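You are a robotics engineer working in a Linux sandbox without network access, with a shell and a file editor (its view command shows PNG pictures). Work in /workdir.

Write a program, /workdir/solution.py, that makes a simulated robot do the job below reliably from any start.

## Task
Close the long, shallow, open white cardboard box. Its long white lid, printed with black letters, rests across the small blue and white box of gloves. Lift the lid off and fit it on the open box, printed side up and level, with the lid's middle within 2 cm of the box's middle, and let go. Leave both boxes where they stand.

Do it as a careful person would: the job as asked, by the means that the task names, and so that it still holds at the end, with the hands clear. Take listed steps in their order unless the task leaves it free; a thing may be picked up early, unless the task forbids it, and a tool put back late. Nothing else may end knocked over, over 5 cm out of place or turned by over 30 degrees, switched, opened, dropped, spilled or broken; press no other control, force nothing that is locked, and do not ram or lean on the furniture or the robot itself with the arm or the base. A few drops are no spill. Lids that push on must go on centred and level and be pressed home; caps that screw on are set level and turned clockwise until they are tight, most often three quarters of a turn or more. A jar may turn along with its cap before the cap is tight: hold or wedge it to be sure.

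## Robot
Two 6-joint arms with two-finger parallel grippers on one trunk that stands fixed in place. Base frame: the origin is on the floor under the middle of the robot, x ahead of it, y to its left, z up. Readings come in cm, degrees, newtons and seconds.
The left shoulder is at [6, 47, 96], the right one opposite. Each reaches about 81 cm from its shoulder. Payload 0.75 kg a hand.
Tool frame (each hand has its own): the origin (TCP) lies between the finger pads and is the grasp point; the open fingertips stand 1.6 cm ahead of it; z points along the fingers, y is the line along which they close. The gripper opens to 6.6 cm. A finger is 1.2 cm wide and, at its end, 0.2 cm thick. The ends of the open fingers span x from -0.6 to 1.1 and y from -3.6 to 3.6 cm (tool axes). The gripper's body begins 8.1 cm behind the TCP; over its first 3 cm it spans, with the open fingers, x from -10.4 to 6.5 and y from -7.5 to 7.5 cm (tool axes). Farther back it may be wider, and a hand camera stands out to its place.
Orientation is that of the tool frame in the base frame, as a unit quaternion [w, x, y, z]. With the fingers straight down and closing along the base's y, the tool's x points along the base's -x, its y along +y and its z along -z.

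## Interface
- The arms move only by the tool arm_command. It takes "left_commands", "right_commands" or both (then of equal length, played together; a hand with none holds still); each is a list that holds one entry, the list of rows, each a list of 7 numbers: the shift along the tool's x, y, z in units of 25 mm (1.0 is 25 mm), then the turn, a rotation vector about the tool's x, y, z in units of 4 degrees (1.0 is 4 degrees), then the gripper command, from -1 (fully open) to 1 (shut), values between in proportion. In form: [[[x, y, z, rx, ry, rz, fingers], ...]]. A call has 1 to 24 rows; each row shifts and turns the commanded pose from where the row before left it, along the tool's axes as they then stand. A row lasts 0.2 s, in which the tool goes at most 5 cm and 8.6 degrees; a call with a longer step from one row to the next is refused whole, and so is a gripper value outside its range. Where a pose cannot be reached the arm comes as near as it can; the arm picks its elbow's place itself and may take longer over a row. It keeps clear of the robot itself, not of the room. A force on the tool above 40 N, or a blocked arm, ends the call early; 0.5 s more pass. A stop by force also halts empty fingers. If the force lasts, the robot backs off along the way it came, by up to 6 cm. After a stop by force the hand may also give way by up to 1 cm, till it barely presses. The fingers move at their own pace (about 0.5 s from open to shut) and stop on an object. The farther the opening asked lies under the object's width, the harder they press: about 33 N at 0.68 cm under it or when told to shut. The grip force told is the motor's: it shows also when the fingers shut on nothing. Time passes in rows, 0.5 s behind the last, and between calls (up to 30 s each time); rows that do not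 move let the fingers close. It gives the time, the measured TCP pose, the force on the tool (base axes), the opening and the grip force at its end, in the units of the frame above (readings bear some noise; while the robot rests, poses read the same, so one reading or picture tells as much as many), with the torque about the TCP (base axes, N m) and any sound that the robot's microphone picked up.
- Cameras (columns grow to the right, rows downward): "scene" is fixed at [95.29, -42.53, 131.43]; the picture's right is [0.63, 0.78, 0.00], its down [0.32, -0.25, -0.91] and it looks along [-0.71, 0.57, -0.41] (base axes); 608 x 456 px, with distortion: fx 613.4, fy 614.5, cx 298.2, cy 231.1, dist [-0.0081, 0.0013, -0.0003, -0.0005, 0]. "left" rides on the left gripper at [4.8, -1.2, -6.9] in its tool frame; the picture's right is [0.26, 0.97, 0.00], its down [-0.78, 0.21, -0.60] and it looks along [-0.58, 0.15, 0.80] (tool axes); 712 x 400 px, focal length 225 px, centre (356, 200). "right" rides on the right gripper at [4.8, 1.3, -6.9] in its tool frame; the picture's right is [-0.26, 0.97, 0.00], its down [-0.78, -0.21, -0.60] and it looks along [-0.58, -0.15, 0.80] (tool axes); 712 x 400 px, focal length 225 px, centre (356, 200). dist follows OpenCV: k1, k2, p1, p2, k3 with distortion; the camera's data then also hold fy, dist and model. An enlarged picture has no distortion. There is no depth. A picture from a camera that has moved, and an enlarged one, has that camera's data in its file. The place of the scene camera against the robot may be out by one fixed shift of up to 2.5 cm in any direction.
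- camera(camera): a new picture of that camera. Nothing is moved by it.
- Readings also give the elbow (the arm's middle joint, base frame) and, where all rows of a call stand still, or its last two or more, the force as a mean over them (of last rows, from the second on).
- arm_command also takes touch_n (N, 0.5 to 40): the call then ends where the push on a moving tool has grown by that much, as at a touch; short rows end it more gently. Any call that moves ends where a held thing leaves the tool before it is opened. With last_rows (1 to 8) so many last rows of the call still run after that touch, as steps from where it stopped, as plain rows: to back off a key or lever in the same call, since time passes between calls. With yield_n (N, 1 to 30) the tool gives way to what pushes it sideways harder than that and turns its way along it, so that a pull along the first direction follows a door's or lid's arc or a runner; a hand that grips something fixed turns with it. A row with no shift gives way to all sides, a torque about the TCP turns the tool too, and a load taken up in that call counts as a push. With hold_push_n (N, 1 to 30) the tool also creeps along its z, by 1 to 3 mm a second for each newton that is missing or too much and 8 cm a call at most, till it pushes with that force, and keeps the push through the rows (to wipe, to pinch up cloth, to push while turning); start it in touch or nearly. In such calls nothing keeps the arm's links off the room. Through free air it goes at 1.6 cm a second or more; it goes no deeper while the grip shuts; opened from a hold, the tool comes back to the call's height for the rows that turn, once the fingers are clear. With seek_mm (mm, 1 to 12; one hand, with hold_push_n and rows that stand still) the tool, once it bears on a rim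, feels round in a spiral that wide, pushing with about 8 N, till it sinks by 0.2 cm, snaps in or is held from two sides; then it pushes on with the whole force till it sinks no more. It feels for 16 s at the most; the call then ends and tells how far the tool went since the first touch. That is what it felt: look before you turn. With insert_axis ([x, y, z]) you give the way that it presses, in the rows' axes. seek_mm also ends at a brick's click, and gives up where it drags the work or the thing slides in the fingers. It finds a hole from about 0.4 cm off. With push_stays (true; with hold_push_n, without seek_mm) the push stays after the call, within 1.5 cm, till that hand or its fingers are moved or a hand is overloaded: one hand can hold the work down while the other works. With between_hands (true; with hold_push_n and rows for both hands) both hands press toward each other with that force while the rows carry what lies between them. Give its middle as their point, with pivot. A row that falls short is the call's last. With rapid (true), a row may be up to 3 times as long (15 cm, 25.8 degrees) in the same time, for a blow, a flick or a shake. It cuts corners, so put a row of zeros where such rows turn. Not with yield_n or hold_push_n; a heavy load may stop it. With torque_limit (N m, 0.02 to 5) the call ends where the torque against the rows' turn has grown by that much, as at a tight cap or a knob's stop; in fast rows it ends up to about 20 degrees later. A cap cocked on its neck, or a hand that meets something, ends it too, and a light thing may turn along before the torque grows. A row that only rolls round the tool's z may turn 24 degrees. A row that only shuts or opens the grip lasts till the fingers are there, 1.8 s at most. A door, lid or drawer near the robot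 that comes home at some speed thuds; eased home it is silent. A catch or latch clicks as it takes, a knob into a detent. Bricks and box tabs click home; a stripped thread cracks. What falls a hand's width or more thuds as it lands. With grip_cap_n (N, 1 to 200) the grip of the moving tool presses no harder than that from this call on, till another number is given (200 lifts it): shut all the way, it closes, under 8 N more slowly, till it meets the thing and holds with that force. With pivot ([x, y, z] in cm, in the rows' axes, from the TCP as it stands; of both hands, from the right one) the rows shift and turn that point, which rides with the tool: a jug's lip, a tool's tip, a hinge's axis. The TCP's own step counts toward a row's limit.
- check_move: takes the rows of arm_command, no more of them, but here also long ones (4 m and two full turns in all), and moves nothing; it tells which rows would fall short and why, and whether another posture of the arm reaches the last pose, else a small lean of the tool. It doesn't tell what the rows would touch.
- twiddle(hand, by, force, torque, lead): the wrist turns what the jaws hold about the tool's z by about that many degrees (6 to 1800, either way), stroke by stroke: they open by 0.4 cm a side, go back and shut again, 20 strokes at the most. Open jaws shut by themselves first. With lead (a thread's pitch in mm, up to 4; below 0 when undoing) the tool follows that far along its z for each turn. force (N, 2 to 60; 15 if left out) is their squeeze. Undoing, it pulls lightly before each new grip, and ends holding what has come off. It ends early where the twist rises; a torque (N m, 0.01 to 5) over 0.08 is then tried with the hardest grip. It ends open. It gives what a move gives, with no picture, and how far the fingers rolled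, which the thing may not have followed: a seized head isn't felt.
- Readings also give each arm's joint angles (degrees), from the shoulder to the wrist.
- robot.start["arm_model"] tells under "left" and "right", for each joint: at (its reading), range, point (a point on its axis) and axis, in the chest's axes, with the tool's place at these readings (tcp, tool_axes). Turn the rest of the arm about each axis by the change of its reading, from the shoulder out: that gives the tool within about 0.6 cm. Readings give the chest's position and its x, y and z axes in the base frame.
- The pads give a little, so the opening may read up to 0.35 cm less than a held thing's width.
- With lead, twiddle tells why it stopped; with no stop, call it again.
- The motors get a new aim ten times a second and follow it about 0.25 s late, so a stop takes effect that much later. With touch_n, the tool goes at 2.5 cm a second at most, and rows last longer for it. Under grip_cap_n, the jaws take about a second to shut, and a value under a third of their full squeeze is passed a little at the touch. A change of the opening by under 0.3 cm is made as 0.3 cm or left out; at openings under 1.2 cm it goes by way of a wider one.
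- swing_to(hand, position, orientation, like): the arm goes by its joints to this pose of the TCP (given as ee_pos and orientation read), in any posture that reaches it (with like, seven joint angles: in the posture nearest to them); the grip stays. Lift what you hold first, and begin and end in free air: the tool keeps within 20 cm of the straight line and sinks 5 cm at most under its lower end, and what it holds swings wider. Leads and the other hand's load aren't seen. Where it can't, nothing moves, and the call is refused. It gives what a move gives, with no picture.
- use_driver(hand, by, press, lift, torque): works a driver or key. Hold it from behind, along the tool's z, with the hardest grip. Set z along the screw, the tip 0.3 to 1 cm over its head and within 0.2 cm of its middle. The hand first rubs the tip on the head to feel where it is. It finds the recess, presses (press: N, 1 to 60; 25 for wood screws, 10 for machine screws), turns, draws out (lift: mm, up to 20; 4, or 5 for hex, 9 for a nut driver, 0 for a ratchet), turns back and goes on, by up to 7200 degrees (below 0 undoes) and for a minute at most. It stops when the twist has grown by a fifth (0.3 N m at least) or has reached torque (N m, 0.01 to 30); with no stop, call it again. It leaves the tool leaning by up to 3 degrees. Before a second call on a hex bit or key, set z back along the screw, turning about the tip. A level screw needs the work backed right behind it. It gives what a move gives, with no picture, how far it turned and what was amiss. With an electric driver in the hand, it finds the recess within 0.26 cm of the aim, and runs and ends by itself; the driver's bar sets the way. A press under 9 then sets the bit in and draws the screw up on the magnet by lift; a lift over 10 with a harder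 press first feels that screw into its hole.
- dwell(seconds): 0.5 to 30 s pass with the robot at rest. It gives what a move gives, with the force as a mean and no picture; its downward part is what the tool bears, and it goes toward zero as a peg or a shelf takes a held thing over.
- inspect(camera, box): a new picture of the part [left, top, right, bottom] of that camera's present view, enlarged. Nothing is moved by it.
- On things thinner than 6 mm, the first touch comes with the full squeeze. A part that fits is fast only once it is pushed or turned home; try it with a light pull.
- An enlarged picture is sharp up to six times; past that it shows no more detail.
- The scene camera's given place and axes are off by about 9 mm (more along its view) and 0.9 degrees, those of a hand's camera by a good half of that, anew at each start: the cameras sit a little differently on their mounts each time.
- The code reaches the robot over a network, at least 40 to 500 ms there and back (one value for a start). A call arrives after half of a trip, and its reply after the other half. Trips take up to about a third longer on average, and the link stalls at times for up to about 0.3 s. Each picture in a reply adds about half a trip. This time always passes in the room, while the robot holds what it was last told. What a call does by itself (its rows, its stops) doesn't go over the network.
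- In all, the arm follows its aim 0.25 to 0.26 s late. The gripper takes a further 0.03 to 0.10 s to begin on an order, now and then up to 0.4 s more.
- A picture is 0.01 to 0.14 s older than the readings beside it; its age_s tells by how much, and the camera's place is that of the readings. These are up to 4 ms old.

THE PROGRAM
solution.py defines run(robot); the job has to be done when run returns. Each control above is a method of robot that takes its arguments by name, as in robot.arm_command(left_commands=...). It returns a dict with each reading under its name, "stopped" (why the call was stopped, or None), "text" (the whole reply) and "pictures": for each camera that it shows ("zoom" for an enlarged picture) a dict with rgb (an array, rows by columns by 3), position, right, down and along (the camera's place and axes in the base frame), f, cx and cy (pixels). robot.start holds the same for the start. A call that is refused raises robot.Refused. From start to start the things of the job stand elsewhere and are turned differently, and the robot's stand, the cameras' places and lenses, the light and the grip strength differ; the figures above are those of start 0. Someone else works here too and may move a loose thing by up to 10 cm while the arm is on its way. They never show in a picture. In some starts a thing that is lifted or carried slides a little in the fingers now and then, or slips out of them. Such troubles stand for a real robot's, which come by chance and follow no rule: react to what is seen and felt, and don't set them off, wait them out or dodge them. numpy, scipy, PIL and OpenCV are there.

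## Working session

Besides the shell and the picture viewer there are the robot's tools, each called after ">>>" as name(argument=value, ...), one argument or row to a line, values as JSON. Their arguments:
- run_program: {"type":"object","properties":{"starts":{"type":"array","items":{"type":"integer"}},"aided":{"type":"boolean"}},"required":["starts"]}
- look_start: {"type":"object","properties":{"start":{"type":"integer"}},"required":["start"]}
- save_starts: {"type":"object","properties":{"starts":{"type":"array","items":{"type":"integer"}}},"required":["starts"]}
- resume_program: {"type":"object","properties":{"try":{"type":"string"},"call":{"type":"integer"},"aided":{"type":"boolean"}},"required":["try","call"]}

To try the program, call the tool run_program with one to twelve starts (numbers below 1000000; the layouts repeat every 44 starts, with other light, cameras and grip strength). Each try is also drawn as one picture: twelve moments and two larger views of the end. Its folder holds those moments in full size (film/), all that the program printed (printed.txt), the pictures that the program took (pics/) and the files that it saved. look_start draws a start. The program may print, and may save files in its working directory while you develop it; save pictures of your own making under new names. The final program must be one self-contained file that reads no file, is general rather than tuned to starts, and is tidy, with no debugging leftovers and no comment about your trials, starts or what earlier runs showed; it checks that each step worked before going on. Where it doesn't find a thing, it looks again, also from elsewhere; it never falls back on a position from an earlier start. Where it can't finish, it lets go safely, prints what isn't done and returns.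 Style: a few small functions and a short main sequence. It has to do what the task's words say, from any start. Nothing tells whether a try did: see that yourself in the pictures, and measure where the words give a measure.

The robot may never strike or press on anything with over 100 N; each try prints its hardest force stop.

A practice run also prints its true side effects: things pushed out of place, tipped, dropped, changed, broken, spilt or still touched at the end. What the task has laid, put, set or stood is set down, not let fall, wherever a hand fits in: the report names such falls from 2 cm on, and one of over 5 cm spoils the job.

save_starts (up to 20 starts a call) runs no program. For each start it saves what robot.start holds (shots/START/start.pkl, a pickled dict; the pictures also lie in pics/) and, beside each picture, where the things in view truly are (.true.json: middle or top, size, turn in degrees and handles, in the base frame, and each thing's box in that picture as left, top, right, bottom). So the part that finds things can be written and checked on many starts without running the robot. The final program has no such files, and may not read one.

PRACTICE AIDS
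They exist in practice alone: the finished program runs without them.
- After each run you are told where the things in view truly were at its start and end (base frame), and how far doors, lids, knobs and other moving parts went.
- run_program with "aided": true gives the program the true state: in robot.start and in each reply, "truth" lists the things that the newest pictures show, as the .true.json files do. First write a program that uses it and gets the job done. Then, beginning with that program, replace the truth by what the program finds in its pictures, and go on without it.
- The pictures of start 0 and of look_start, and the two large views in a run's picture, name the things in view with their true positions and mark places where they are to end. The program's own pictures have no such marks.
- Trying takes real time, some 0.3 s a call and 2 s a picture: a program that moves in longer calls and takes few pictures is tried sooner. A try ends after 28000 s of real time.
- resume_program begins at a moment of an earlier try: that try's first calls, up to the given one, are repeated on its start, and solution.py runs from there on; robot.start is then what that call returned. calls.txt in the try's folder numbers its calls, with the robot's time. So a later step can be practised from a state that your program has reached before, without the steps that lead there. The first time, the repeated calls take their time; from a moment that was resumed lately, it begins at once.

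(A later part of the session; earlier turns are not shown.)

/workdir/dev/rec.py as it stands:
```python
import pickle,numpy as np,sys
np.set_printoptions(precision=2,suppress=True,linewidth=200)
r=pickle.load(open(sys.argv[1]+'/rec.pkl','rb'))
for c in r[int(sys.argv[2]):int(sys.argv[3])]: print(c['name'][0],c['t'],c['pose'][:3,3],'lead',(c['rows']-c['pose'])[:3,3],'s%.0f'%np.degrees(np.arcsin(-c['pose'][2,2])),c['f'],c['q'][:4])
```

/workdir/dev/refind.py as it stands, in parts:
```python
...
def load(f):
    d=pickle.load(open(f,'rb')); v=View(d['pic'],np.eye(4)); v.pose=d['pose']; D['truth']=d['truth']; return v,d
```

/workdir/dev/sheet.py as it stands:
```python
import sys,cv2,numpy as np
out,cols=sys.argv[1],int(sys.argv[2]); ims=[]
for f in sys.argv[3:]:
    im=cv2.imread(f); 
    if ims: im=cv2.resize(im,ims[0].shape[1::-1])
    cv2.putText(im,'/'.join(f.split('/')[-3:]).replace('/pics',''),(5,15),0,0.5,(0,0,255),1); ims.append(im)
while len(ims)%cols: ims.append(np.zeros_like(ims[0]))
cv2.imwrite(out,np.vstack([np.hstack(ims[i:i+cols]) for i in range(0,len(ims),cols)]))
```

>>> run_program(
  starts=[97,98,102,92,104,107,108,110,112,114,115,118],
  aided=true,
)

```text
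start 97: the program ran to its end; ended at 175 s after 115 calls; force stops 0; side effects: none; picture: runs/047_start97/film.png
truly, at the start (base frame, cm): chart paper box lid middle [50.6, -13.0, 98.2], turned 0.0 degrees; chart paper box middle [54.6, 21.8, 91.6], turned -31.0 degrees; centrifuge power button middle [58.7, -56.4, 92.6], slid to -0.0 (shut 0.0, open 0.2); centrifuge speed knob middle [58.0, -51.0, 93.2], turned to 0.0 degrees (shut 0.0, open 270.0); box of nitrile gloves middle [50.6, -13.0, 93.3], turned -90.0 degrees; centrifuge lid middle [72.9, -48.0, 107.6], turned to -0.0 degrees (shut 0.0, open 100.0)
truly, at the end (base frame, cm): chart paper box lid middle [54.6, 21.8, 91.9], turned -29.0 degrees; chart paper box middle [54.5, 21.7, 91.6], turned -29.0 degrees; box of nitrile gloves middle [50.6, -13.0, 93.3], turned -90.0 degrees; steel bath lid middle [56.5, 56.0, 120.7], turned -90.0 degrees; warming bath return hose middle [67.3, 43.0, 128.3]
truly, parts that move: centrifuge power button slides from 0 (shut) to 2 (open) mm: -0 at the start, -0 to -0 on the way, -0 at the end; centrifuge speed knob turns from 0 (shut) to 270 (open) degrees: 0 at the start, 0 to 0 on the way, 0 at the end; centrifuge lid turns from 0 (shut) to 100 (open) degrees: -0 at the start, -0 to -0 on the way, -0 at the end

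start 98: the program ran to its end; ended at 204 s after 114 calls; force stops 0; side effects: none; picture: runs/047_start98/film.png
truly, at the start (base frame, cm): chart paper box lid middle [49.0, -16.3, 98.2], turned 0.0 degrees; chart paper box middle [50.3, 14.6, 91.6], turned -26.0 degrees; box of nitrile gloves middle [49.0, -16.3, 93.3], turned -90.0 degrees
truly, at the end (base frame, cm): chart paper box lid middle [50.1, 14.8, 91.9], turned -24.0 degrees; chart paper box middle [50.0, 14.8, 91.6], turned -24.0 degrees; box of nitrile gloves middle [49.0, -16.3, 93.3], turned -90.0 degrees; steel bath lid middle [51.5, 56.0, 120.7], turned -90.0 degrees; warming bath return hose middle [62.3, 43.0, 128.3]
truly, parts that move: centrifuge lid turns from 0 (shut) to 100 (open) degrees: -0 at the start, -0 to -0 on the way, -0 at the end; centrifuge power button slides from 0 (shut) to 2 (open) mm: -0 at the start, -0 to -0 on the way, -0 at the end

start 102: the program ran to its end; ended at 177 s after 114 calls; force stops 0; side effects: none; picture: runs/047_start102/film.png
truly, at the start (base frame, cm): chart paper box lid middle [39.1, -8.0, 98.2], turned 0.0 degrees; chart paper box middle [41.3, 24.8, 91.6], turned -10.0 degrees; box of nitrile gloves middle [39.1, -8.0, 93.3], turned -90.0 degrees
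truly, at the end (base frame, cm): chart paper box lid middle [41.0, 25.2, 91.9], turned -9.0 degrees; chart paper box middle [40.9, 25.3, 91.6], turned -9.0 degrees; box of nitrile gloves middle [39.1, -8.0, 93.3], turned -90.0 degrees
truly, parts that move: centrifuge lid turns from 0 (shut) to 100 (open) degrees: -0 at the start, -0 to -0 on the way, -0 at the end; centrifuge speed knob turns from 0 (shut) to 270 (open) degrees: 0 at the start, 0 to 0 on the way, 0 at the end; centrifuge power button slides from 0 (shut) to 2 (open) mm: -0 at the start, -0 to -0 on the way, -0 at the end

start 92: the program ran to its end; ended at 209 s after 111 calls; force stops 0; side effects: none; picture: runs/047_start92/film.png
truly, at the start (base frame, cm): chart paper box lid middle [44.0, -7.9, 98.2], turned 0.0 degrees; chart paper box middle [39.0, 19.4, 91.6], turned -22.0 degrees; box of nitrile gloves middle [44.0, -7.9, 93.3], turned -90.0 degrees
truly, at the end (base frame, cm): chart paper box lid middle [38.6, 20.0, 91.9], turned -22.0 degrees; chart paper box middle [38.6, 20.0, 91.6], turned -22.0 degrees; box of nitrile gloves middle [44.0, -7.9, 93.3], turned -90.0 degrees; steel bath lid middle [46.5, 51.0, 120.7], turned -90.0 degrees
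truly, parts that move: centrifuge lid turns from 0 (shut) to 100 (open) degrees: -0 at the start, -0 to -0 on the way, -0 at the end; centrifuge speed knob turns from 0 (shut) to 270 (open) degrees: 0 at the start, 0 to 0 on the way, 0 at the end; centrifuge power button slides from 0 (shut) to 2 (open) mm: -0 at the start, -0 to -0 on the way, -0 at the end

start 104: the program ran to its end; ended at 329 s after 179 calls; force stops 0; side effects: none; picture: runs/047_start104/film.png
truly, at the start (base frame, cm): chart paper box lid middle [49.0, -4.5, 98.2], turned 0.0 degrees; chart paper box middle [46.9, 22.5, 91.6], turned 168.0 degrees; centrifuge power button middle [53.7, -56.4, 92.6], slid to -0.0 (shut 0.0, open 0.2); centrifuge speed knob middle [53.1, -51.0, 93.2], turned to 0.0 degrees (shut 0.0, open 270.0); box of nitrile gloves middle [49.0, -4.5, 93.3], turned -90.0 degrees; centrifuge lid middle [67.9, -48.0, 107.6], turned to -0.0 degrees (shut 0.0, open 100.0); centrifuge middle [68.2, -48.0, 98.0], turned -90.0 degrees
truly, at the end (base frame, cm): chart paper box lid middle [46.3, 22.9, 91.9], turned -10.0 degrees; chart paper box middle [46.2, 22.9, 91.6], turned 170.0 degrees; box of nitrile gloves middle [49.0, -4.5, 93.3], turned -90.0 degrees
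truly, parts that move: centrifuge power button slides from 0 (shut) to 2 (open) mm: -0 at the start, -0 to -0 on the way, -0 at the end; centrifuge speed knob turns from 0 (shut) to 270 (open) degrees: 0 at the start, 0 to 0 on the way, 0 at the end; centrifuge lid turns from 0 (shut) to 100 (open) degrees: -0 at the start, -0 to -0 on the way, -0 at the end
Trouble: the lid is nowhere to be seen
Trouble: the lid is nowhere to be seen

start 107: the program ran to its end; ended at 289 s after 195 calls; force stops 0; side effects: none; picture: runs/047_start107/film.png
truly, at the start (base frame, cm): chart paper box lid middle [63.2, -18.0, 98.2], turned 0.0 degrees; chart paper box middle [57.3, 10.2, 91.6], turned 157.0 degrees; centrifuge power button middle [53.7, -61.4, 92.6], slid to -0.0 (shut 0.0, open 0.2); centrifuge speed knob middle [53.0, -56.0, 93.2], turned to 0.0 degrees (shut 0.0, open 270.0); centrifuge lid middle [67.9, -53.0, 107.6], turned to -0.0 degrees (shut 0.0, open 100.0); centrifuge middle [68.2, -53.0, 98.0], turned -90.0 degrees
truly, at the end (base frame, cm): chart paper box lid middle [57.5, 10.3, 91.9], turned -21.0 degrees; chart paper box middle [57.4, 10.4, 91.6], turned 159.0 degrees; box of nitrile gloves middle [63.2, -18.0, 93.3], turned -90.0 degrees; warming bath return hose middle [62.3, 38.0, 128.3]; steel bath lid middle [51.5, 51.0, 120.7], turned -90.0 degrees; warming bath cord middle [84.2, 16.7, 114.8]
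truly, parts that move: centrifuge power button slides from 0 (shut) to 2 (open) mm: -0 at the start, -0 to -0 on the way, -0 at the end; centrifuge speed knob turns from 0 (shut) to 270 (open) degrees: 0 at the start, 0 to 0 on the way, 0 at the end; centrifuge lid turns from 0 (shut) to 100 (open) degrees: -0 at the start, -0 to -0 on the way, -0 at the end
Trouble: the fingers missed the lid

start 108: the program ran to its end; ended at 170 s after 120 calls; force stops 0; side effects: none; picture: runs/047_start108/film.png
truly, at the start (base frame, cm): chart paper box lid middle [49.0, -1.2, 98.2], turned 0.0 degrees; chart paper box middle [56.5, 22.1, 91.6], turned -8.0 degrees; box of nitrile gloves middle [49.0, -1.2, 93.3], turned -90.0 degrees; warming bath return hose middle [62.3, 43.0, 128.3]; steel bath lid middle [51.5, 56.0, 120.7], turned -90.0 degrees
truly, at the end (base frame, cm): chart paper box lid middle [56.5, 22.4, 91.9], turned -6.0 degrees; chart paper box middle [56.4, 22.4, 91.6], turned -6.0 degrees; box of nitrile gloves middle [49.0, -1.2, 93.3], turned -90.0 degrees; warming bath return hose middle [62.3, 43.0, 128.3]; steel bath lid middle [51.5, 56.0, 120.7], turned -90.0 degrees
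truly, parts that move: centrifuge speed knob turns from 0 (shut) to 270 (open) degrees: 0 at the start, 0 to 0 on the way, 0 at the end; centrifuge lid turns from 0 (shut) to 100 (open) degrees: -0 at the start, -0 to -0 on the way, -0 at the end

start 110: the program ran to its end; ended at 307 s after 186 calls; force stops 0; side effects: none; picture: runs/047_start110/film.png
truly, at the start (base frame, cm): chart paper box lid middle [56.9, -13.0, 98.2], turned 0.0 degrees; chart paper box middle [47.2, 14.0, 91.6], turned -26.0 degrees; centrifuge speed knob middle [53.0, -51.0, 93.2], turned to 0.0 degrees (shut 0.0, open 270.0); box of nitrile gloves middle [56.9, -13.0, 93.3], turned -90.0 degrees; centrifuge lid middle [67.9, -48.0, 107.6], turned to -0.0 degrees (shut 0.0, open 100.0); centrifuge middle [68.2, -48.0, 98.0], turned -90.0 degrees
truly, at the end (base frame, cm): chart paper box lid middle [58.7, -9.6, 98.2], turned -35.0 degrees; chart paper box middle [47.2, 14.0, 91.6], turned -26.0 degrees; box of nitrile gloves middle [56.9, -13.0, 93.3], turned -90.0 degrees
truly, parts that move: centrifuge speed knob turns from 0 (shut) to 270 (open) degrees: 0 at the start, 0 to 0 on the way, 0 at the end; centrifuge lid turns from 0 (shut) to 100 (open) degrees: -0 at the start, -0 to -0 on the way, -0 at the end
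Trouble: the box is not where it was
Trouble: the box is not where it was
Trouble: the box is not where it was
Trouble: the box is not where it was
Not done: the lid is not seated on the box.

start 112: the program ran to its end; ended at 138 s after 90 calls; force stops 0; side effects: none; picture: runs/047_start112/film.png
truly, at the start (base frame, cm): chart paper box lid middle [54.0, -4.8, 98.2], turned 0.0 degrees; chart paper box middle [49.9, 24.4, 91.6], turned 13.0 degrees; centrifuge power button middle [58.7, -56.4, 92.6], slid to -0.0 (shut 0.0, open 0.2); centrifuge lid middle [72.9, -48.0, 107.6], turned to -0.0 degrees (shut 0.0, open 100.0); centrifuge middle [73.2, -48.0, 98.0], turned -90.0 degrees; box of nitrile gloves middle [54.0, -4.8, 93.3], turned -90.0 degrees; steel bath lid middle [56.5, 56.0, 120.7], turned -90.0 degrees
truly, at the end (base frame, cm): chart paper box lid middle [49.1, 24.1, 91.9], turned 14.0 degrees; chart paper box middle [49.0, 24.1, 91.6], turned 14.0 degrees; box of nitrile gloves middle [54.0, -4.8, 93.3], turned -90.0 degrees
truly, parts that move: centrifuge power button slides from 0 (shut) to 2 (open) mm: -0 at the start, -0 to -0 on the way, -0 at the end; centrifuge lid turns from 0 (shut) to 100 (open) degrees: -0 at the start, -0 to -0 on the way, -0 at the end

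start 114: the program ran to its end; ended at 215 s after 114 calls; force stops 0; side effects: none; picture: runs/047_start114/film.png
truly, at the start (base frame, cm): chart paper box lid middle [39.2, -8.0, 98.2], turned 0.0 degrees; chart paper box middle [43.3, 19.5, 91.6], turned 165.0 degrees; centrifuge speed knob middle [53.0, -46.0, 93.2], turned to 0.0 degrees (shut 0.0, open 270.0); box of nitrile gloves middle [39.2, -8.0, 93.3], turned -90.0 degrees; centrifuge lid middle [67.9, -43.0, 107.6], turned to -0.0 degrees (shut 0.0, open 100.0); centrifuge middle [68.2, -43.0, 98.0], turned -90.0 degrees
truly, at the end (base frame, cm): chart paper box lid middle [42.6, 20.0, 91.9], turned -13.0 degrees; chart paper box middle [42.5, 20.1, 91.6], turned 167.0 degrees; box of nitrile gloves middle [39.2, -8.0, 93.3], turned -90.0 degrees
truly, parts that move: centrifuge speed knob turns from 0 (shut) to 270 (open) degrees: 0 at the start, 0 to 0 on the way, 0 at the end; centrifuge lid turns from 0 (shut) to 100 (open) degrees: -0 at the start, -0 to -0 on the way, -0 at the end; centrifuge power button slides from 0 (shut) to 2 (open) mm: -0 at the start, -0 to -0 on the way, -0 at the end

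start 115: the program ran to its end; ended at 140 s after 89 calls; force stops 0; side effects: none; picture: runs/047_start115/film.png
truly, at the start (base frame, cm): chart paper box lid middle [54.0, -1.8, 98.2], turned 0.0 degrees; chart paper box middle [49.8, 17.6, 91.6], turned 178.0 degrees; box of nitrile gloves middle [54.0, -1.8, 93.3], turned -90.0 degrees; centrifuge lid middle [72.9, -48.0, 107.6], turned to -0.0 degrees (shut 0.0, open 100.0); centrifuge middle [73.2, -48.0, 98.0], turned -90.0 degrees
truly, at the end (base frame, cm): chart paper box lid middle [49.3, 17.9, 91.9], turned -1.0 degrees; chart paper box middle [49.2, 17.9, 91.6], turned 179.0 degrees; box of nitrile gloves middle [54.0, -1.8, 93.3], turned -90.0 degrees
truly, parts that move: centrifuge lid turns from 0 (shut) to 100 (open) degrees: -0 at the start, -0 to -0 on the way, -0 at the end

start 118: the program ran to its end; ended at 166 s after 112 calls; force stops 0; side effects: none; picture: runs/047_start118/film.png
truly, at the start (base frame, cm): chart paper box lid middle [34.3, -13.0, 98.2], turned 0.0 degrees; chart paper box middle [39.5, 24.3, 91.6], turned 5.0 degrees; box of nitrile gloves middle [34.3, -13.0, 93.3], turned -90.0 degrees; warming bath return hose middle [57.3, 43.0, 128.3]; steel bath lid middle [46.5, 56.0, 120.7], turned -90.0 degrees
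truly, at the end (base frame, cm): chart paper box lid middle [38.4, 24.5, 91.9], turned 7.0 degrees; chart paper box middle [38.3, 24.5, 91.6], turned 7.0 degrees; box of nitrile gloves middle [34.3, -13.0, 93.3], turned -90.0 degrees
truly, parts that move: centrifuge lid turns from 0 (shut) to 100 (open) degrees: -0 at the start, -0 to -0 on the way, -0 at the end; centrifuge speed knob turns from 0 (shut) to 270 (open) degrees: 0 at the start, 0 to 0 on the way, 0 at the end; centrifuge power button slides from 0 (shut) to 2 (open) mm: -0 at the start, -0 to -0 on the way, -0 at the end
```

```bash
cd /workdir; echo == 104; cut -c1-150 runs/047_start104/log.txt | sed 's/  */ /g' | sed -n '1,/^plan/p'; echo == 107;  cut -c1-170 runs/047_start107/log.txt | sed 's/  */ /g' | sed -n '1,/^lifted/p'; echo == 110; cut -c1-150 runs/047_start110/log.txt | sed 's/  */ /g' | sed -n '1,/^trouble/p'; grep -A6 '^pinched' runs/047_start110/log.txt | grep 'find box' | cut -c1-100
```

```text
== 104
L[49.0 -4.5 98.2] y0 t0 z[96.6 99.9] B[46.9 22.5] y168.0
0 fingers m0.94 [ 0.74 -0.82 -0.33] ypr 0.0 -0.0 0.0
0 fingers m0.35 [0.74 0.49 0.32] ypr -0.0 -0.0 0.0
1 find box m0.75 sat0.00 [48.05 23.71 95.24] ypr -13.5 -0.0 1.6 
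2 find box m0.75 sat0.00 [48.04 23.68 95.29] ypr -13.5 -0.1 1.5 
3 find lid m0.93 sat0.00 [ 50.35 -3.97 101.24] ypr -1.9 -0.7 0.4 
4 find lid m0.73 sat0.00 [ 49.23 -5.02 102.53] ypr -1.6 -0.4 0.9 
5 find lid m0.91 sat0.00 [ 50.33 -4. 101.27] ypr -1.9 -0.6 0.4 
6 find lid m0.55 sat0.00 [ 47.01 -9.02 104.63] ypr -2.7 -1.5 4.3 
7 find lid m0.74 sat0.00 [ 49.75 -3.56 101.48] ypr -1.4 -1.0 1.3 
8 find lid m0.53 sat0.00 [ 49.61 -2.32 100.44] ypr -4.9 -5.2 -2.4 
9 find lid m0.74 sat0.00 [ 49.75 -3.39 101.5 ] ypr -1.4 -1.1 0.0 
10 find lid m0.49 sat0.00 [49.41 -1.06 99.56] ypr -8.8 -9.7 -6.8 
11 find lid m0.44 sat0.00 [ 43.96 -19.37 94.06] ypr 2.1 4.1 7.1 
12 find lid m0.62 sat0.00 [ 43.54 -14.76 97.03] ypr 2.0 2.9 8.5 
13 find lid m0.48 sat0.00 [ 43.69 -19.31 96.05] ypr -1.2 3.9 -8.6 
14 find lid m0.37 sat0.00 [75.91 15.69 99.32] ypr 15.5 2.3 -7.8 
15 find lid m0.46 sat0.00 [ 43.98 10.55 102.32] ypr -2.5 -4.4 -8.4 
16 find lid m0.54 sat0.00 [42.16 9.5 95.77] ypr -14.2 4.7 7.6 
trouble text=the lid is nowhere to be seen
17 find box m0.77 sat0.01 [48.02 23.71 95.28] ypr -13.5 -0.1 1.5 
18 find box m0.73 sat0.00 [48.03 23.72 95.29] ypr -13.5 -0.1 1.5 
19 find lid m0.62 sat0.00 [ 47. -8.93 104.55] ypr -2.6 -1.4 4.4 
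20 find lid m0.58 sat0.00 [ 47. -8.98 104.59] ypr -2.8 -1.5 4.3 
21 find lid m0.92 sat0.00 [ 50.32 -3.98 101.25] ypr -1.8 -0.6 0.3 
22 find lid m0.55 sat0.00 [ 46.99 -9. 104.61] ypr -2.8 -1.6 4.3 
23 find lid m0.74 sat0.00 [ 49.74 -3.56 101.46] ypr -1.4 -1.0 1.8 
24 find lid m0.00 sat0.00 
25 find lid m0.74 sat0.00 [ 49.75 -3.37 101.48] ypr -1.3 -1.1 -0.0 
26 find lid m0.46 sat0.00 [43.55 -0.96 98.4 ] ypr -1.7 -1.3 2.0 
27 find lid m0.47 sat0.00 [ 43.09 -15.4 100.17] ypr 0.3 2.8 -1.8 
28 find lid m0.53 sat0.00 [ 43.7 -18.8 95.88] ypr 0.8 3.9 0.5 
29 find lid m0.35 sat0.00 [ 85.06 -21.18 105.17] ypr -15.2 -2.8 6.2 
30 find lid m0.60 sat0.00 [ 43.63 9.95 101.76] ypr -2.1 -3.0 -5.7 
31 find lid m0.55 sat0.00 [42.57 9.38 96.04] ypr -14.1 6.7 7.5 
32 find lid m0.77 sat0.00 [ 48.47 -5.93 100.91] ypr -1.9 -2.4 -0.3 
33 find lid m0.77 sat0.00 [ 48.4 -5.87 101.03] ypr -2.2 -2.1 -0.3 
trouble text=the lid is nowhere to be seen
34 find box m0.76 sat0.00 [48.03 23.74 95.26] ypr -13.7 -0.2 1.6 
35 find box m0.73 sat0.00 [48.05 23.71 95.28] ypr -13.6 -0.2 1.6 
36 find lid m0.93 sat0.00 [ 50.34 -3.96 101.23] ypr -1.8 -0.6 0.3 
37 find lid m0.95 sat0.00 [ 50.33 -3.96 101.22] ypr -1.8 -0.7 0.3 
plan left ((0, -15, -1), -20) [ 49.98 -4.08 100.95] ypr -1.8 -0.0 0.0 [47.73 22.83 94.33] ypr -13.6 -0.0 0.0
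== 107
L[63.2 -18.0 98.2] y0 t0 z[96.6 99.9] B[57.3 10.2] y157.0
0 fingers m0.98 [ 0.42 -0.67 0.22] ypr -0.2 -0.1 0.1
0 fingers m0.97 [ 0.3 -0.09 0.49] ypr 0.2 0.0 -0.1
1 find box m0.75 sat0.00 [56.56 9.41 92.09] ypr -25.0 2.6 -1.5 
2 find box m0.63 sat0.00 [56.36 10.42 91.87] ypr -28.8 -1.9 -8.2 
3 find box m0.72 sat0.02 [56.49 9.4 91.98] ypr -25.3 2.3 -1.0 
4 find box m0.72 sat0.03 [56.53 9.39 92.07] ypr -25.2 2.5 -1.4 
5 find lid m0.77 sat0.02 [ 62.29 -18.95 97.86] ypr -2.6 3.5 -0.5 
6 find lid m0.74 sat0.01 [ 62.31 -18.95 97.85] ypr -2.5 3.5 -0.3 
7 find lid m0.78 sat0.02 [ 62.35 -18.77 97.64] ypr -3.2 2.9 -0.6 
8 find lid m0.73 sat0.02 [ 62.3 -18.96 97.86] ypr -2.5 3.5 -0.3 
9 find lid m0.46 sat0.07 [ 47.34 8.83 100.21] ypr -3.9 1.9 5.0 
10 find lid m0.42 sat0.00 [ 45.62 7.46 101.86] ypr -29.9 -3.5 1.5 
11 find lid m0.52 sat0.06 [ 48.5 6.28 100.57] ypr -21.8 7.5 7.4 
12 find lid m0.39 sat0.05 [ 46.53 6.39 102.07] ypr -28.8 -6.0 8.1 
13 find lid m0.98 sat0.00 [ 63.22 -18.88 99.61] ypr -3.2 0.2 3.0 
14 find lid m0.98 sat0.00 [ 63.24 -18.88 99.58] ypr -3.2 0.2 2.8 
plan right ((-3, 45, 1), -50) [ 63.26 -20.59 99.92] ypr -3.2 0.0 0.0 [58.34 9.53 92.89] ypr -25.1 0.0 -0.0
15 fingers m0.98 [ 0.03 -0.07 -0.02] ypr -0.2 -0.0 0.1
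16 find lid m0.96 sat0.00 [ 63.36 -18.67 99.74] ypr -2.3 0.8 2.6 off [-0.03 1.71 0.07]
17 find lid m0.94 sat0.00 [ 63.07 -17.96 99.47] ypr -0.8 1.6 2.8 off [-0.33 0.24 -0.04]
18 near m0.77 v0.00 off [ 0.14 0.01 -0.16] ypr 1.4 -0.7 1.1
19 near m0.20 v0.00 off [1.42 0.42 0.66] ypr 3.7 0.8 -5.3
20 near m0.20 v0.00 off [1.48 0.53 0.9 ] ypr 2.5 0.3 -7.5
21 near m0.16 v0.00 off [1.51 0.5 0.68] ypr 2.3 -1.1 -5.3
pinched 97.0 [ 39.39 -15.04 108.96] s4 w 0.0 22.8 L[63.2 -18.0 98.2] y0 t0 z[96.6 99.9] B[57.3 10.2] y157.0
trouble text=the fingers missed the lid
22 find box m0.62 sat0.01 [58.37 11.13 89.82] ypr -27.2 0.3 -5.7 
23 find box m0.73 sat0.00 [56.65 9.43 92.08] ypr -25.2 2.8 -1.6 
24 find lid m0.73 sat0.03 [ 62.38 -18.96 97.78] ypr -2.8 3.5 -0.3 
25 find lid m0.76 sat0.01 [ 62.38 -18.98 97.84] ypr -2.7 3.6 -0.3 
26 find lid m0.78 sat0.02 [ 62.4 -18.71 97.55] ypr -3.7 2.7 -0.9 
27 find lid m0.74 sat0.00 [ 62.39 -18.98 97.83] ypr -2.7 3.6 -0.3 
28 find lid m0.49 sat0.06 [ 47.8 5.29 101.71] ypr -24.5 4.1 5.4 
29 find lid m0.50 sat0.02 [ 48.12 6.24 101.83] ypr -24.0 4.8 0.4 
30 find lid m0.48 sat0.00 [ 32.71 6.57 100.64] ypr 89.0 4.1 5.9 
31 find lid m0.51 sat0.02 [31.9 7.75 98.59] ypr 87.3 0.1 4.9 
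32 find lid m0.98 sat0.00 [ 63.31 -18.86 99.6 ] ypr -3.3 0.2 2.9 
33 find lid m0.98 sat0.00 [ 63.31 -18.88 99.61] ypr -3.4 0.2 3.0 
plan right ((0, 45, 1), -50) [ 63.32 -20.74 99.97] ypr -3.4 0.0 0.0 [58.69 9.58 93.04] ypr -25.1 0.0 -0.0
34 fingers m0.98 [-0.02 -0. -0.01] ypr 0.0 -0.0 -0.1
35 find lid m0.96 sat0.00 [ 63.36 -18.66 99.77] ypr -2.2 0.8 2.6 off [-0.11 1.8 0.05]
36 find lid m0.85 sat0.02 [ 63.15 -17.62 99.29] ypr 0.1 1.7 3.2 off [-0.25 0.28 -0.22]
37 near m0.75 v0.00 off [-0.31 0.04 0.05] ypr 1.0 -1.1 -0.4
38 near m0.79 v0.00 off [-0.01 -0.04 -0.01] ypr 0.6 0.4 -0.0
39 near m0.79 v0.00 off [ 0.06 -0.06 0.05] ypr 0.1 1.5 0.3
pinched 152.1 [ 45.39 -17.55 98.29] s3 w 3.15 29.6 L[63.2 -18.0 98.3] y0 t0 z[96.6 100.0] B[57.3 10.2] y157.0
set back 164.0 [53.15 0.7 99.51] s6 w 3.17 29.9 L[64.5 -12.9 98.6] y-50 t4 z[96.1 101.1] B[57.3 10.2] y157.0
left 169.6 [ 48.19 -0.47 118.96] s8 w 6.58 0.1 L[64.4 -12.8 98.2] y-49 t0 z[96.6 99.9] B[57.3 10.2] y157.0
plan left ((-3, 30, 1), 0) [ 65.77 -16.21 99.97] ypr -53.4 0.0 0.0 [58.69 9.58 93.04] ypr -25.1 0.0 -0.0
40 fingers m0.91 [-0.12 0.07 0.01] ypr -0.0 -0.1 0.2
41 find lid m0.93 sat0.00 [ 64.46 -12.32 98.57] ypr -49.8 2.2 2.1 off [-3.92 0.22 -0.71]
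42 find lid m0.95 sat0.00 [ 65.39 -12.44 99.73] ypr -48.3 1.1 3.2 off [0.68 0.21 0.83]
43 near m0.82 v0.00 off [ 0.17 -0.27 0.3 ] ypr -2.3 1.2 0.1
44 near m0.82 v0.00 off [-0.16 -0.04 -0.04] ypr 1.8 -0.4 -0.3
pinched 195.9 [51.22 -1.46 98.76] s5 w 3.22 29.8 L[64.4 -12.8 98.3] y-49 t1 z[96.5 100.1] B[57.3 10.2] y157.0
45 find box m0.81 sat0.11 [57.4 10.03 93.07] ypr -26.0 2.1 -0.0 
46 find box m0.78 sat0.06 [57.45 10.01 92.99] ypr -25.6 2.5 -0.3 
47 find box m0.73 sat0.00 [57.23 10.03 92.93] ypr -26.0 1.9 -0.2 
48 find box m0.75 sat0.02 [57.32 9.98 92.95] ypr -25.6 2.4 -0.4 
lifted 207.6 [ 51.04 -1.58 101.71] s2 w 3.2 30.1 L[64.5 -12.5 102.3] y-47 t3 z[99.7 104.9] B[57.3 10.2] y157.0
== 110
L[56.9 -13.0 98.2] y0 t0 z[96.6 99.9] B[47.2 14.0] y-26.0
0 fingers m0.96 [ 0.69 -0.04 -1.24] ypr -0.3 -0.3 0.1
0 fingers m0.49 [ 0.42 -0.05 -0.72] ypr -0.2 -0.1 0.5
1 find box m0.79 sat0.00 [47.86 14.45 93.22] ypr -22.9 -2.3 1.3 
2 find box m0.76 sat0.00 [47.87 14.44 93.23] ypr -23.0 -2.3 1.3 
3 find lid m0.95 sat0.04 [ 57.72 -11.65 100.71] ypr 3.1 -4.1 0.0 
4 find lid m0.92 sat0.03 [ 57.71 -11.65 100.7 ] ypr 3.1 -4.1 0.1 
plan right ((0, 30, 1), -35) [ 55.44 -11.83 99.31] ypr 3.1 -0.0 0.0 [46.2 14.26 92.87] ypr -23.0 -0.0 0.0
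5 fingers m0.97 [-0.28 0.28 0.8 ] ypr -0.2 -0.2 0.2
6 find lid m0.92 sat0.00 [ 57.01 -12.86 99.09] ypr 2.3 0.3 -2.7 off [ 1.5 -0.94 -0.13]
7 find lid m0.90 sat0.02 [ 57.56 -13.88 99.56] ypr -0.1 -0.6 -3.4 off [ 0.54 -0.3 0.17]
8 near m0.83 v0.00 off [ 0.22 -0.26 0.22] ypr -0.0 -0.6 0.2
9 near m0.80 v0.00 off [-0.12 0.21 0.06] ypr -1.9 -0.3 -0.6
10 near m0.82 v0.00 off [ 0.02 -0.03 -0.01] ypr 0.4 1.2 0.1
pinched 47.3 [ 40.04 -14.12 98.17] s5 w 3.2 29.6 L[56.9 -13.0 98.3] y0 t0 z[96.6 99.9] B[47.2 14.0] y-26.0
set back 59.1 [44.66 -0.69 97.6 ] s3 w 3.17 29.3 L[58.3 -10.1 98.5] y-36 t2 z[96.1 100.9] B[47.2 14.0] y-26.0
left 65.4 [ 39.55 -0.06 116.33] s3 w 6.56 0.1 L[58.3 -10.1 98.2] y-36 t0 z[96.6 99.9] B[47.2 14.0] y-26.0
plan left ((0, 15, 1), 0) [56.35 -8.28 99.31] ypr -31.9 -0.0 0.0 [46.2 14.26 92.87] ypr -23.0 -0.0 0.0
11 fingers m0.91 [ 0.16 -0.01 0.06] ypr 0.2 -0.2 -0.2
12 find lid m0.93 sat0.00 [ 58.11 -13.43 103.55] ypr -42.0 -3.2 9.1 off [ 4.65 -0.07 3.25]
13 find lid m0.70 sat0.00 [ 59.03 -13.17 103.44] ypr -41.8 2.9 10.1 off [0.43 1.06 1.64]
13 near m0.67 v0.00 off [-1.34 -2.67 -1.18] ypr -1.0 0.0 0.9
14 near m0.76 v0.00 off [-0.07 -1.33 -0.14] ypr -1.5 0.4 -0.2
15 near m0.80 v0.00 off [-0.07 -0.01 -0.01] ypr 2.3 1.8 -0.1
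pinched 95.8 [41.49 -3.45 98.89] s-1 w 3.14 29.9 L[58.3 -10.1 98.3] y-36 t1 z[96.5 100.2] B[47.2 14.0] y-26.0
16 find box m0.73 sat0.01 [46.88 13.74 93.21] ypr -23.2 -1.8 -0.2 
17 find box m0.60 sat0.00 [46.93 13.7 93.26] ypr -22.9 -1.5 -0.4 
18 find box m0.71 sat0.00 [46.9 13.7 93.22] ypr -23.1 -1.8 -0.2 
19 find box m0.63 sat0.00 [46.9 13.72 93.28] ypr -23.1 -1.7 -0.4 
trouble text=the box is not where it was
16 find box m0.73 sat0.01 [46.88 13.74 93.21] ypr -23.2 -1.8 -0.2 
17 find box m0.60 sat0.00 [46.93 13.7  93.26] ypr -22.9 -1.5 -0.4 
18 find box m0.71 sat0.00 [46.9  13.7  93.22] ypr -23.1 -1.8 -0.2 
19 find box m0.63 sat0.00 [46.9  13.72 93.28] ypr -23.1 -1.7 -0.4 
20 find box m0.76 sat0.00 [47.46 14.03 93.95] ypr -23.3 -2.4 1.6 
31 find box m0.72 sat0.01 [46.84 13.76 93.21] ypr -23.2 -1.9 0.1 
32 find box m0.63 sat0.00 [46.88 13.77 93.24] ypr -23.0 -1.8 -0.3 
33 find box m0.75 sat0.00 [46.83 13.7  93.22] ypr -23.2 -1.9 0.2 
34 find box m0.63 sat0.01 [46.86 13.74 93.27] ypr -22.9 -1.7 -0.3 
35 find box m0.76 sat0.00 [47.4  13.98 94.05] ypr -23.3 -2.4 1.6 
46 find box m0.73 sat0.01 [46.88 13.75 93.28] ypr -23.1 -1.9 -0.0 
47 find box m0.67 sat0.03 [46.9  13.72 93.28] ypr -23.0 -1.7 -0.3 
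48 find box m0.72 sat0.00 [47.05 13.55 93.17] ypr -23.6 -2.2 -0.1 
49 find box m0.62 sat0.00 [47.1  13.53 93.25] ypr -23.2 -1.7 -0.4 
50 find box m0.70 sat0.02 [47.05 13.54 93.15] ypr -23.7 -2.4 -0.1 
51 find box m0.61 sat0.00 [47.1  13.56 93.24] ypr -23.2 -1.7 -0.5 
62 find box m0.73 sat0.00 [46.87 13.78 93.26] ypr -23.3 -2.0 0.1 
63 find box m0.65 sat0.00 [46.88 13.74 93.28] ypr -23.0 -1.8 -0.3 
64 find box m0.72 sat0.00 [47.07 13.57 93.14] ypr -23.6 -2.2 -0.1 
65 find box m0.64 sat0.00 [47.1  13.54 93.24] ypr -23.2 -1.8 -0.5 
66 find box m0.66 sat0.00 [47.01 13.59 93.04] ypr -24.1 -2.8 0.8 
67 find box m0.62 sat0.00 [47.16 13.56 93.18] ypr -23.2 -1.7 -0.3 
```

```bash
cd /workdir; python3 dev/sheet.py /tmp/a.png 3 runs/047_start104/d03_lid.jpg runs/047_start104/d04_lid.jpg runs/047_start104/d06_lid.jpg runs/047_start110/d16_box.jpg runs/047_start110/d17_box.jpg runs/047_start107/d06_lid.jpg; python3 dev/rec.py runs/047_start107 11 32; python3 - <<'E'
import pickle
r=pickle.load(open('/workdir/runs/047_start107/rec.pkl','rb'))
for x in r[11:30]: print(x['name'],x['t'],x['q'],x['stopped'])
E
```

```text
r 38.9 [ 35.08 -24.36 113.01] lead [-0.24 -0.25  0.91] s37 [7.9, 7.6, 5.8] [47.8, -26.8, 0.0, 117.4]
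r 42.1 [ 38.03 -24.7  107.09] lead [ 1.63  0.03 -3.66] s22 [0.1, 4.3, 1.4] [37.3, -25.1, 0.0, 136.7]
r 43.3 [ 38.03 -24.7  106.99] lead [ 3.62  0.88 -7.87] s22 [-0.6, 2.7, 2.2] [37.2, -25.0, 0.0, 136.9]
r 45.2 [ 38.1  -24.62 106.84] lead [  9.72   4.32 -14.74] s22 [-0.1, 2.6, 0.7] [37.0, -24.7, 0.0, 137.2]
r 46.4 [ 38.14 -24.61 106.7 ] lead [ 16.18  10.2  -18.98] s22 [0.5, 1.4, 1.4] [36.6, -24.5, 0.0, 137.4]
r 47.8 [ 38.17 -24.55 106.57] lead [ 19.05  16.51 -19.04] s22 [1.7, -0.5, 2.5] [36.6, -24.3, 0.0, 137.5]
r 52.1 [ 42.68 -14.19 109.51] lead [  5.96   9.46 -13.88] s4 [-10.4, -7.3, 0.2] [39.3, -4.2, 0.0, 125.6]
r 55.9 [ 39.52 -14.64 108.9 ] lead [  8.75   9.43 -16.53] s4 [-5.4, -6.7, -2.2] [43.4, -8.5, 0.0, 131.4]
r 59.6 [ 39.14 -15.14 108.9 ] lead [  9.36   9.68 -16.77] s4 [-10.5, -7.6, -0.3] [43.3, -9.8, 0.0, 132.3]
r 63.9 [ 39.36 -15.05 108.97] lead [  9.21   9.63 -16.65] s4 [-10.4, -7.5, 0.1] [43.4, -9.4, 0.0, 131.8]
r 67.8 [ 39.3  -15.06 108.86] lead [  9.2    9.63 -16.55] s5 [-10.4, -7.3, 0.4] [43.2, -9.5, 0.0, 132.0]
r 71.6 [ 39.42 -14.98 108.96] lead [  9.     9.54 -16.56] s4 [-9.3, -6.5, 1.0] [42.8, -9.1, 0.0, 131.9]
r 76.0 [ 39.42 -15.14 109.  ] lead [  9.12   9.77 -16.81] s4 [-6.7, -7.9, 0.6] [43.1, -9.4, 0.0, 131.9]
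r 79.8 [ 39.16 -14.93 108.72] lead [  9.31   9.62 -16.64] s5 [-10.0, -7.4, 1.0] [43.7, -9.3, 0.0, 132.2]
r 83.6 [ 39.26 -15.07 108.82] lead [  9.32   9.58 -16.56] s4 [-9.9, -7.6, 1.2] [43.1, -9.3, 0.0, 132.3]
r 87.8 [ 39.28 -15.25 109.03] lead [  9.4    9.78 -16.79] s4 [-10.8, -7.6, -2.7] [42.9, -9.8, 0.0, 132.2]
r 91.6 [ 39.22 -15.19 108.62] lead [  9.39   9.88 -16.43] s5 [-10.1, -6.9, 1.8] [43.3, -9.4, 0.0, 132.5]
r 95.4 [ 39.28 -15.08 108.79] lead [  9.29   9.72 -16.48] s5 [-10.7, -7.1, 0.9] [43.1, -9.4, 0.0, 132.1]
r 97.0 [ 39.39 -15.04 108.96] lead [  9.18   9.68 -16.65] s4 [-6.8, -5.1, 2.6] [43.0, -9.3, 0.0, 131.9]
l 98.6 [ 20.06  27.85 119.68] lead [-0.06  0.15  0.32] s81 [0.7, -0.8, 0.1] [60.9, -20.3, 0.0, 84.2]
r 100.2 [ 39.43 -15.03 108.96] lead [  9.14   9.67 -16.65] s4 [-7.8, -6.2, 1.6] [42.9, -9.2, 0.0, 131.8]
right 38.9 [47.8, -26.8, 0.0, 117.4, 152.1, -42.8, -54.2] None
right 42.1 [37.3, -25.1, 0.0, 136.7, 97.6, -4.8, -2.9] None
right 43.3 [37.2, -25.0, 0.0, 136.9, 93.0, -4.7, 1.3] None
right 45.2 [37.0, -24.7, 0.0, 137.2, 78.8, -4.2, 15.6] None
right 46.4 [36.6, -24.5, 0.0, 137.4, 71.1, -3.6, 22.9] None
right 47.8 [36.6, -24.3, 0.0, 137.5, 66.9, -3.6, 27.0] None
right 52.1 [39.3, -4.2, 0.0, 125.6, -13.4, -28.6, 104.6] None
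right 55.9 [43.4, -8.5, 0.0, 131.4, -2.7, -29.1, 97.7] None
right 59.6 [43.3, -9.8, 0.0, 132.3, -3.1, -28.3, 98.4] None
right 63.9 [43.4, -9.4, 0.0, 131.8, -2.0, -28.1, 97.0] None
right 67.8 [43.2, -9.5, 0.0, 132.0, -2.8, -28.0, 97.6] None
right 71.6 [42.8, -9.1, 0.0, 131.9, -4.8, -29.0, 99.4] None
right 76.0 [43.1, -9.4, 0.0, 131.9, -2.9, -28.4, 98.1] None
right 79.8 [43.7, -9.3, 0.0, 132.2, -1.8, -28.3, 97.0] None
right 83.6 [43.1, -9.3, 0.0, 132.3, -3.4, -29.0, 98.2] None
right 87.8 [42.9, -9.8, 0.0, 132.2, -3.7, -28.3, 98.7] None
right 91.6 [43.3, -9.4, 0.0, 132.5, -2.4, -28.6, 97.2] None
right 95.4 [43.1, -9.4, 0.0, 132.1, -3.5, -28.3, 98.2] None
right 97.0 [43.0, -9.3, 0.0, 131.9, -3.7, -28.7, 98.4] None
```

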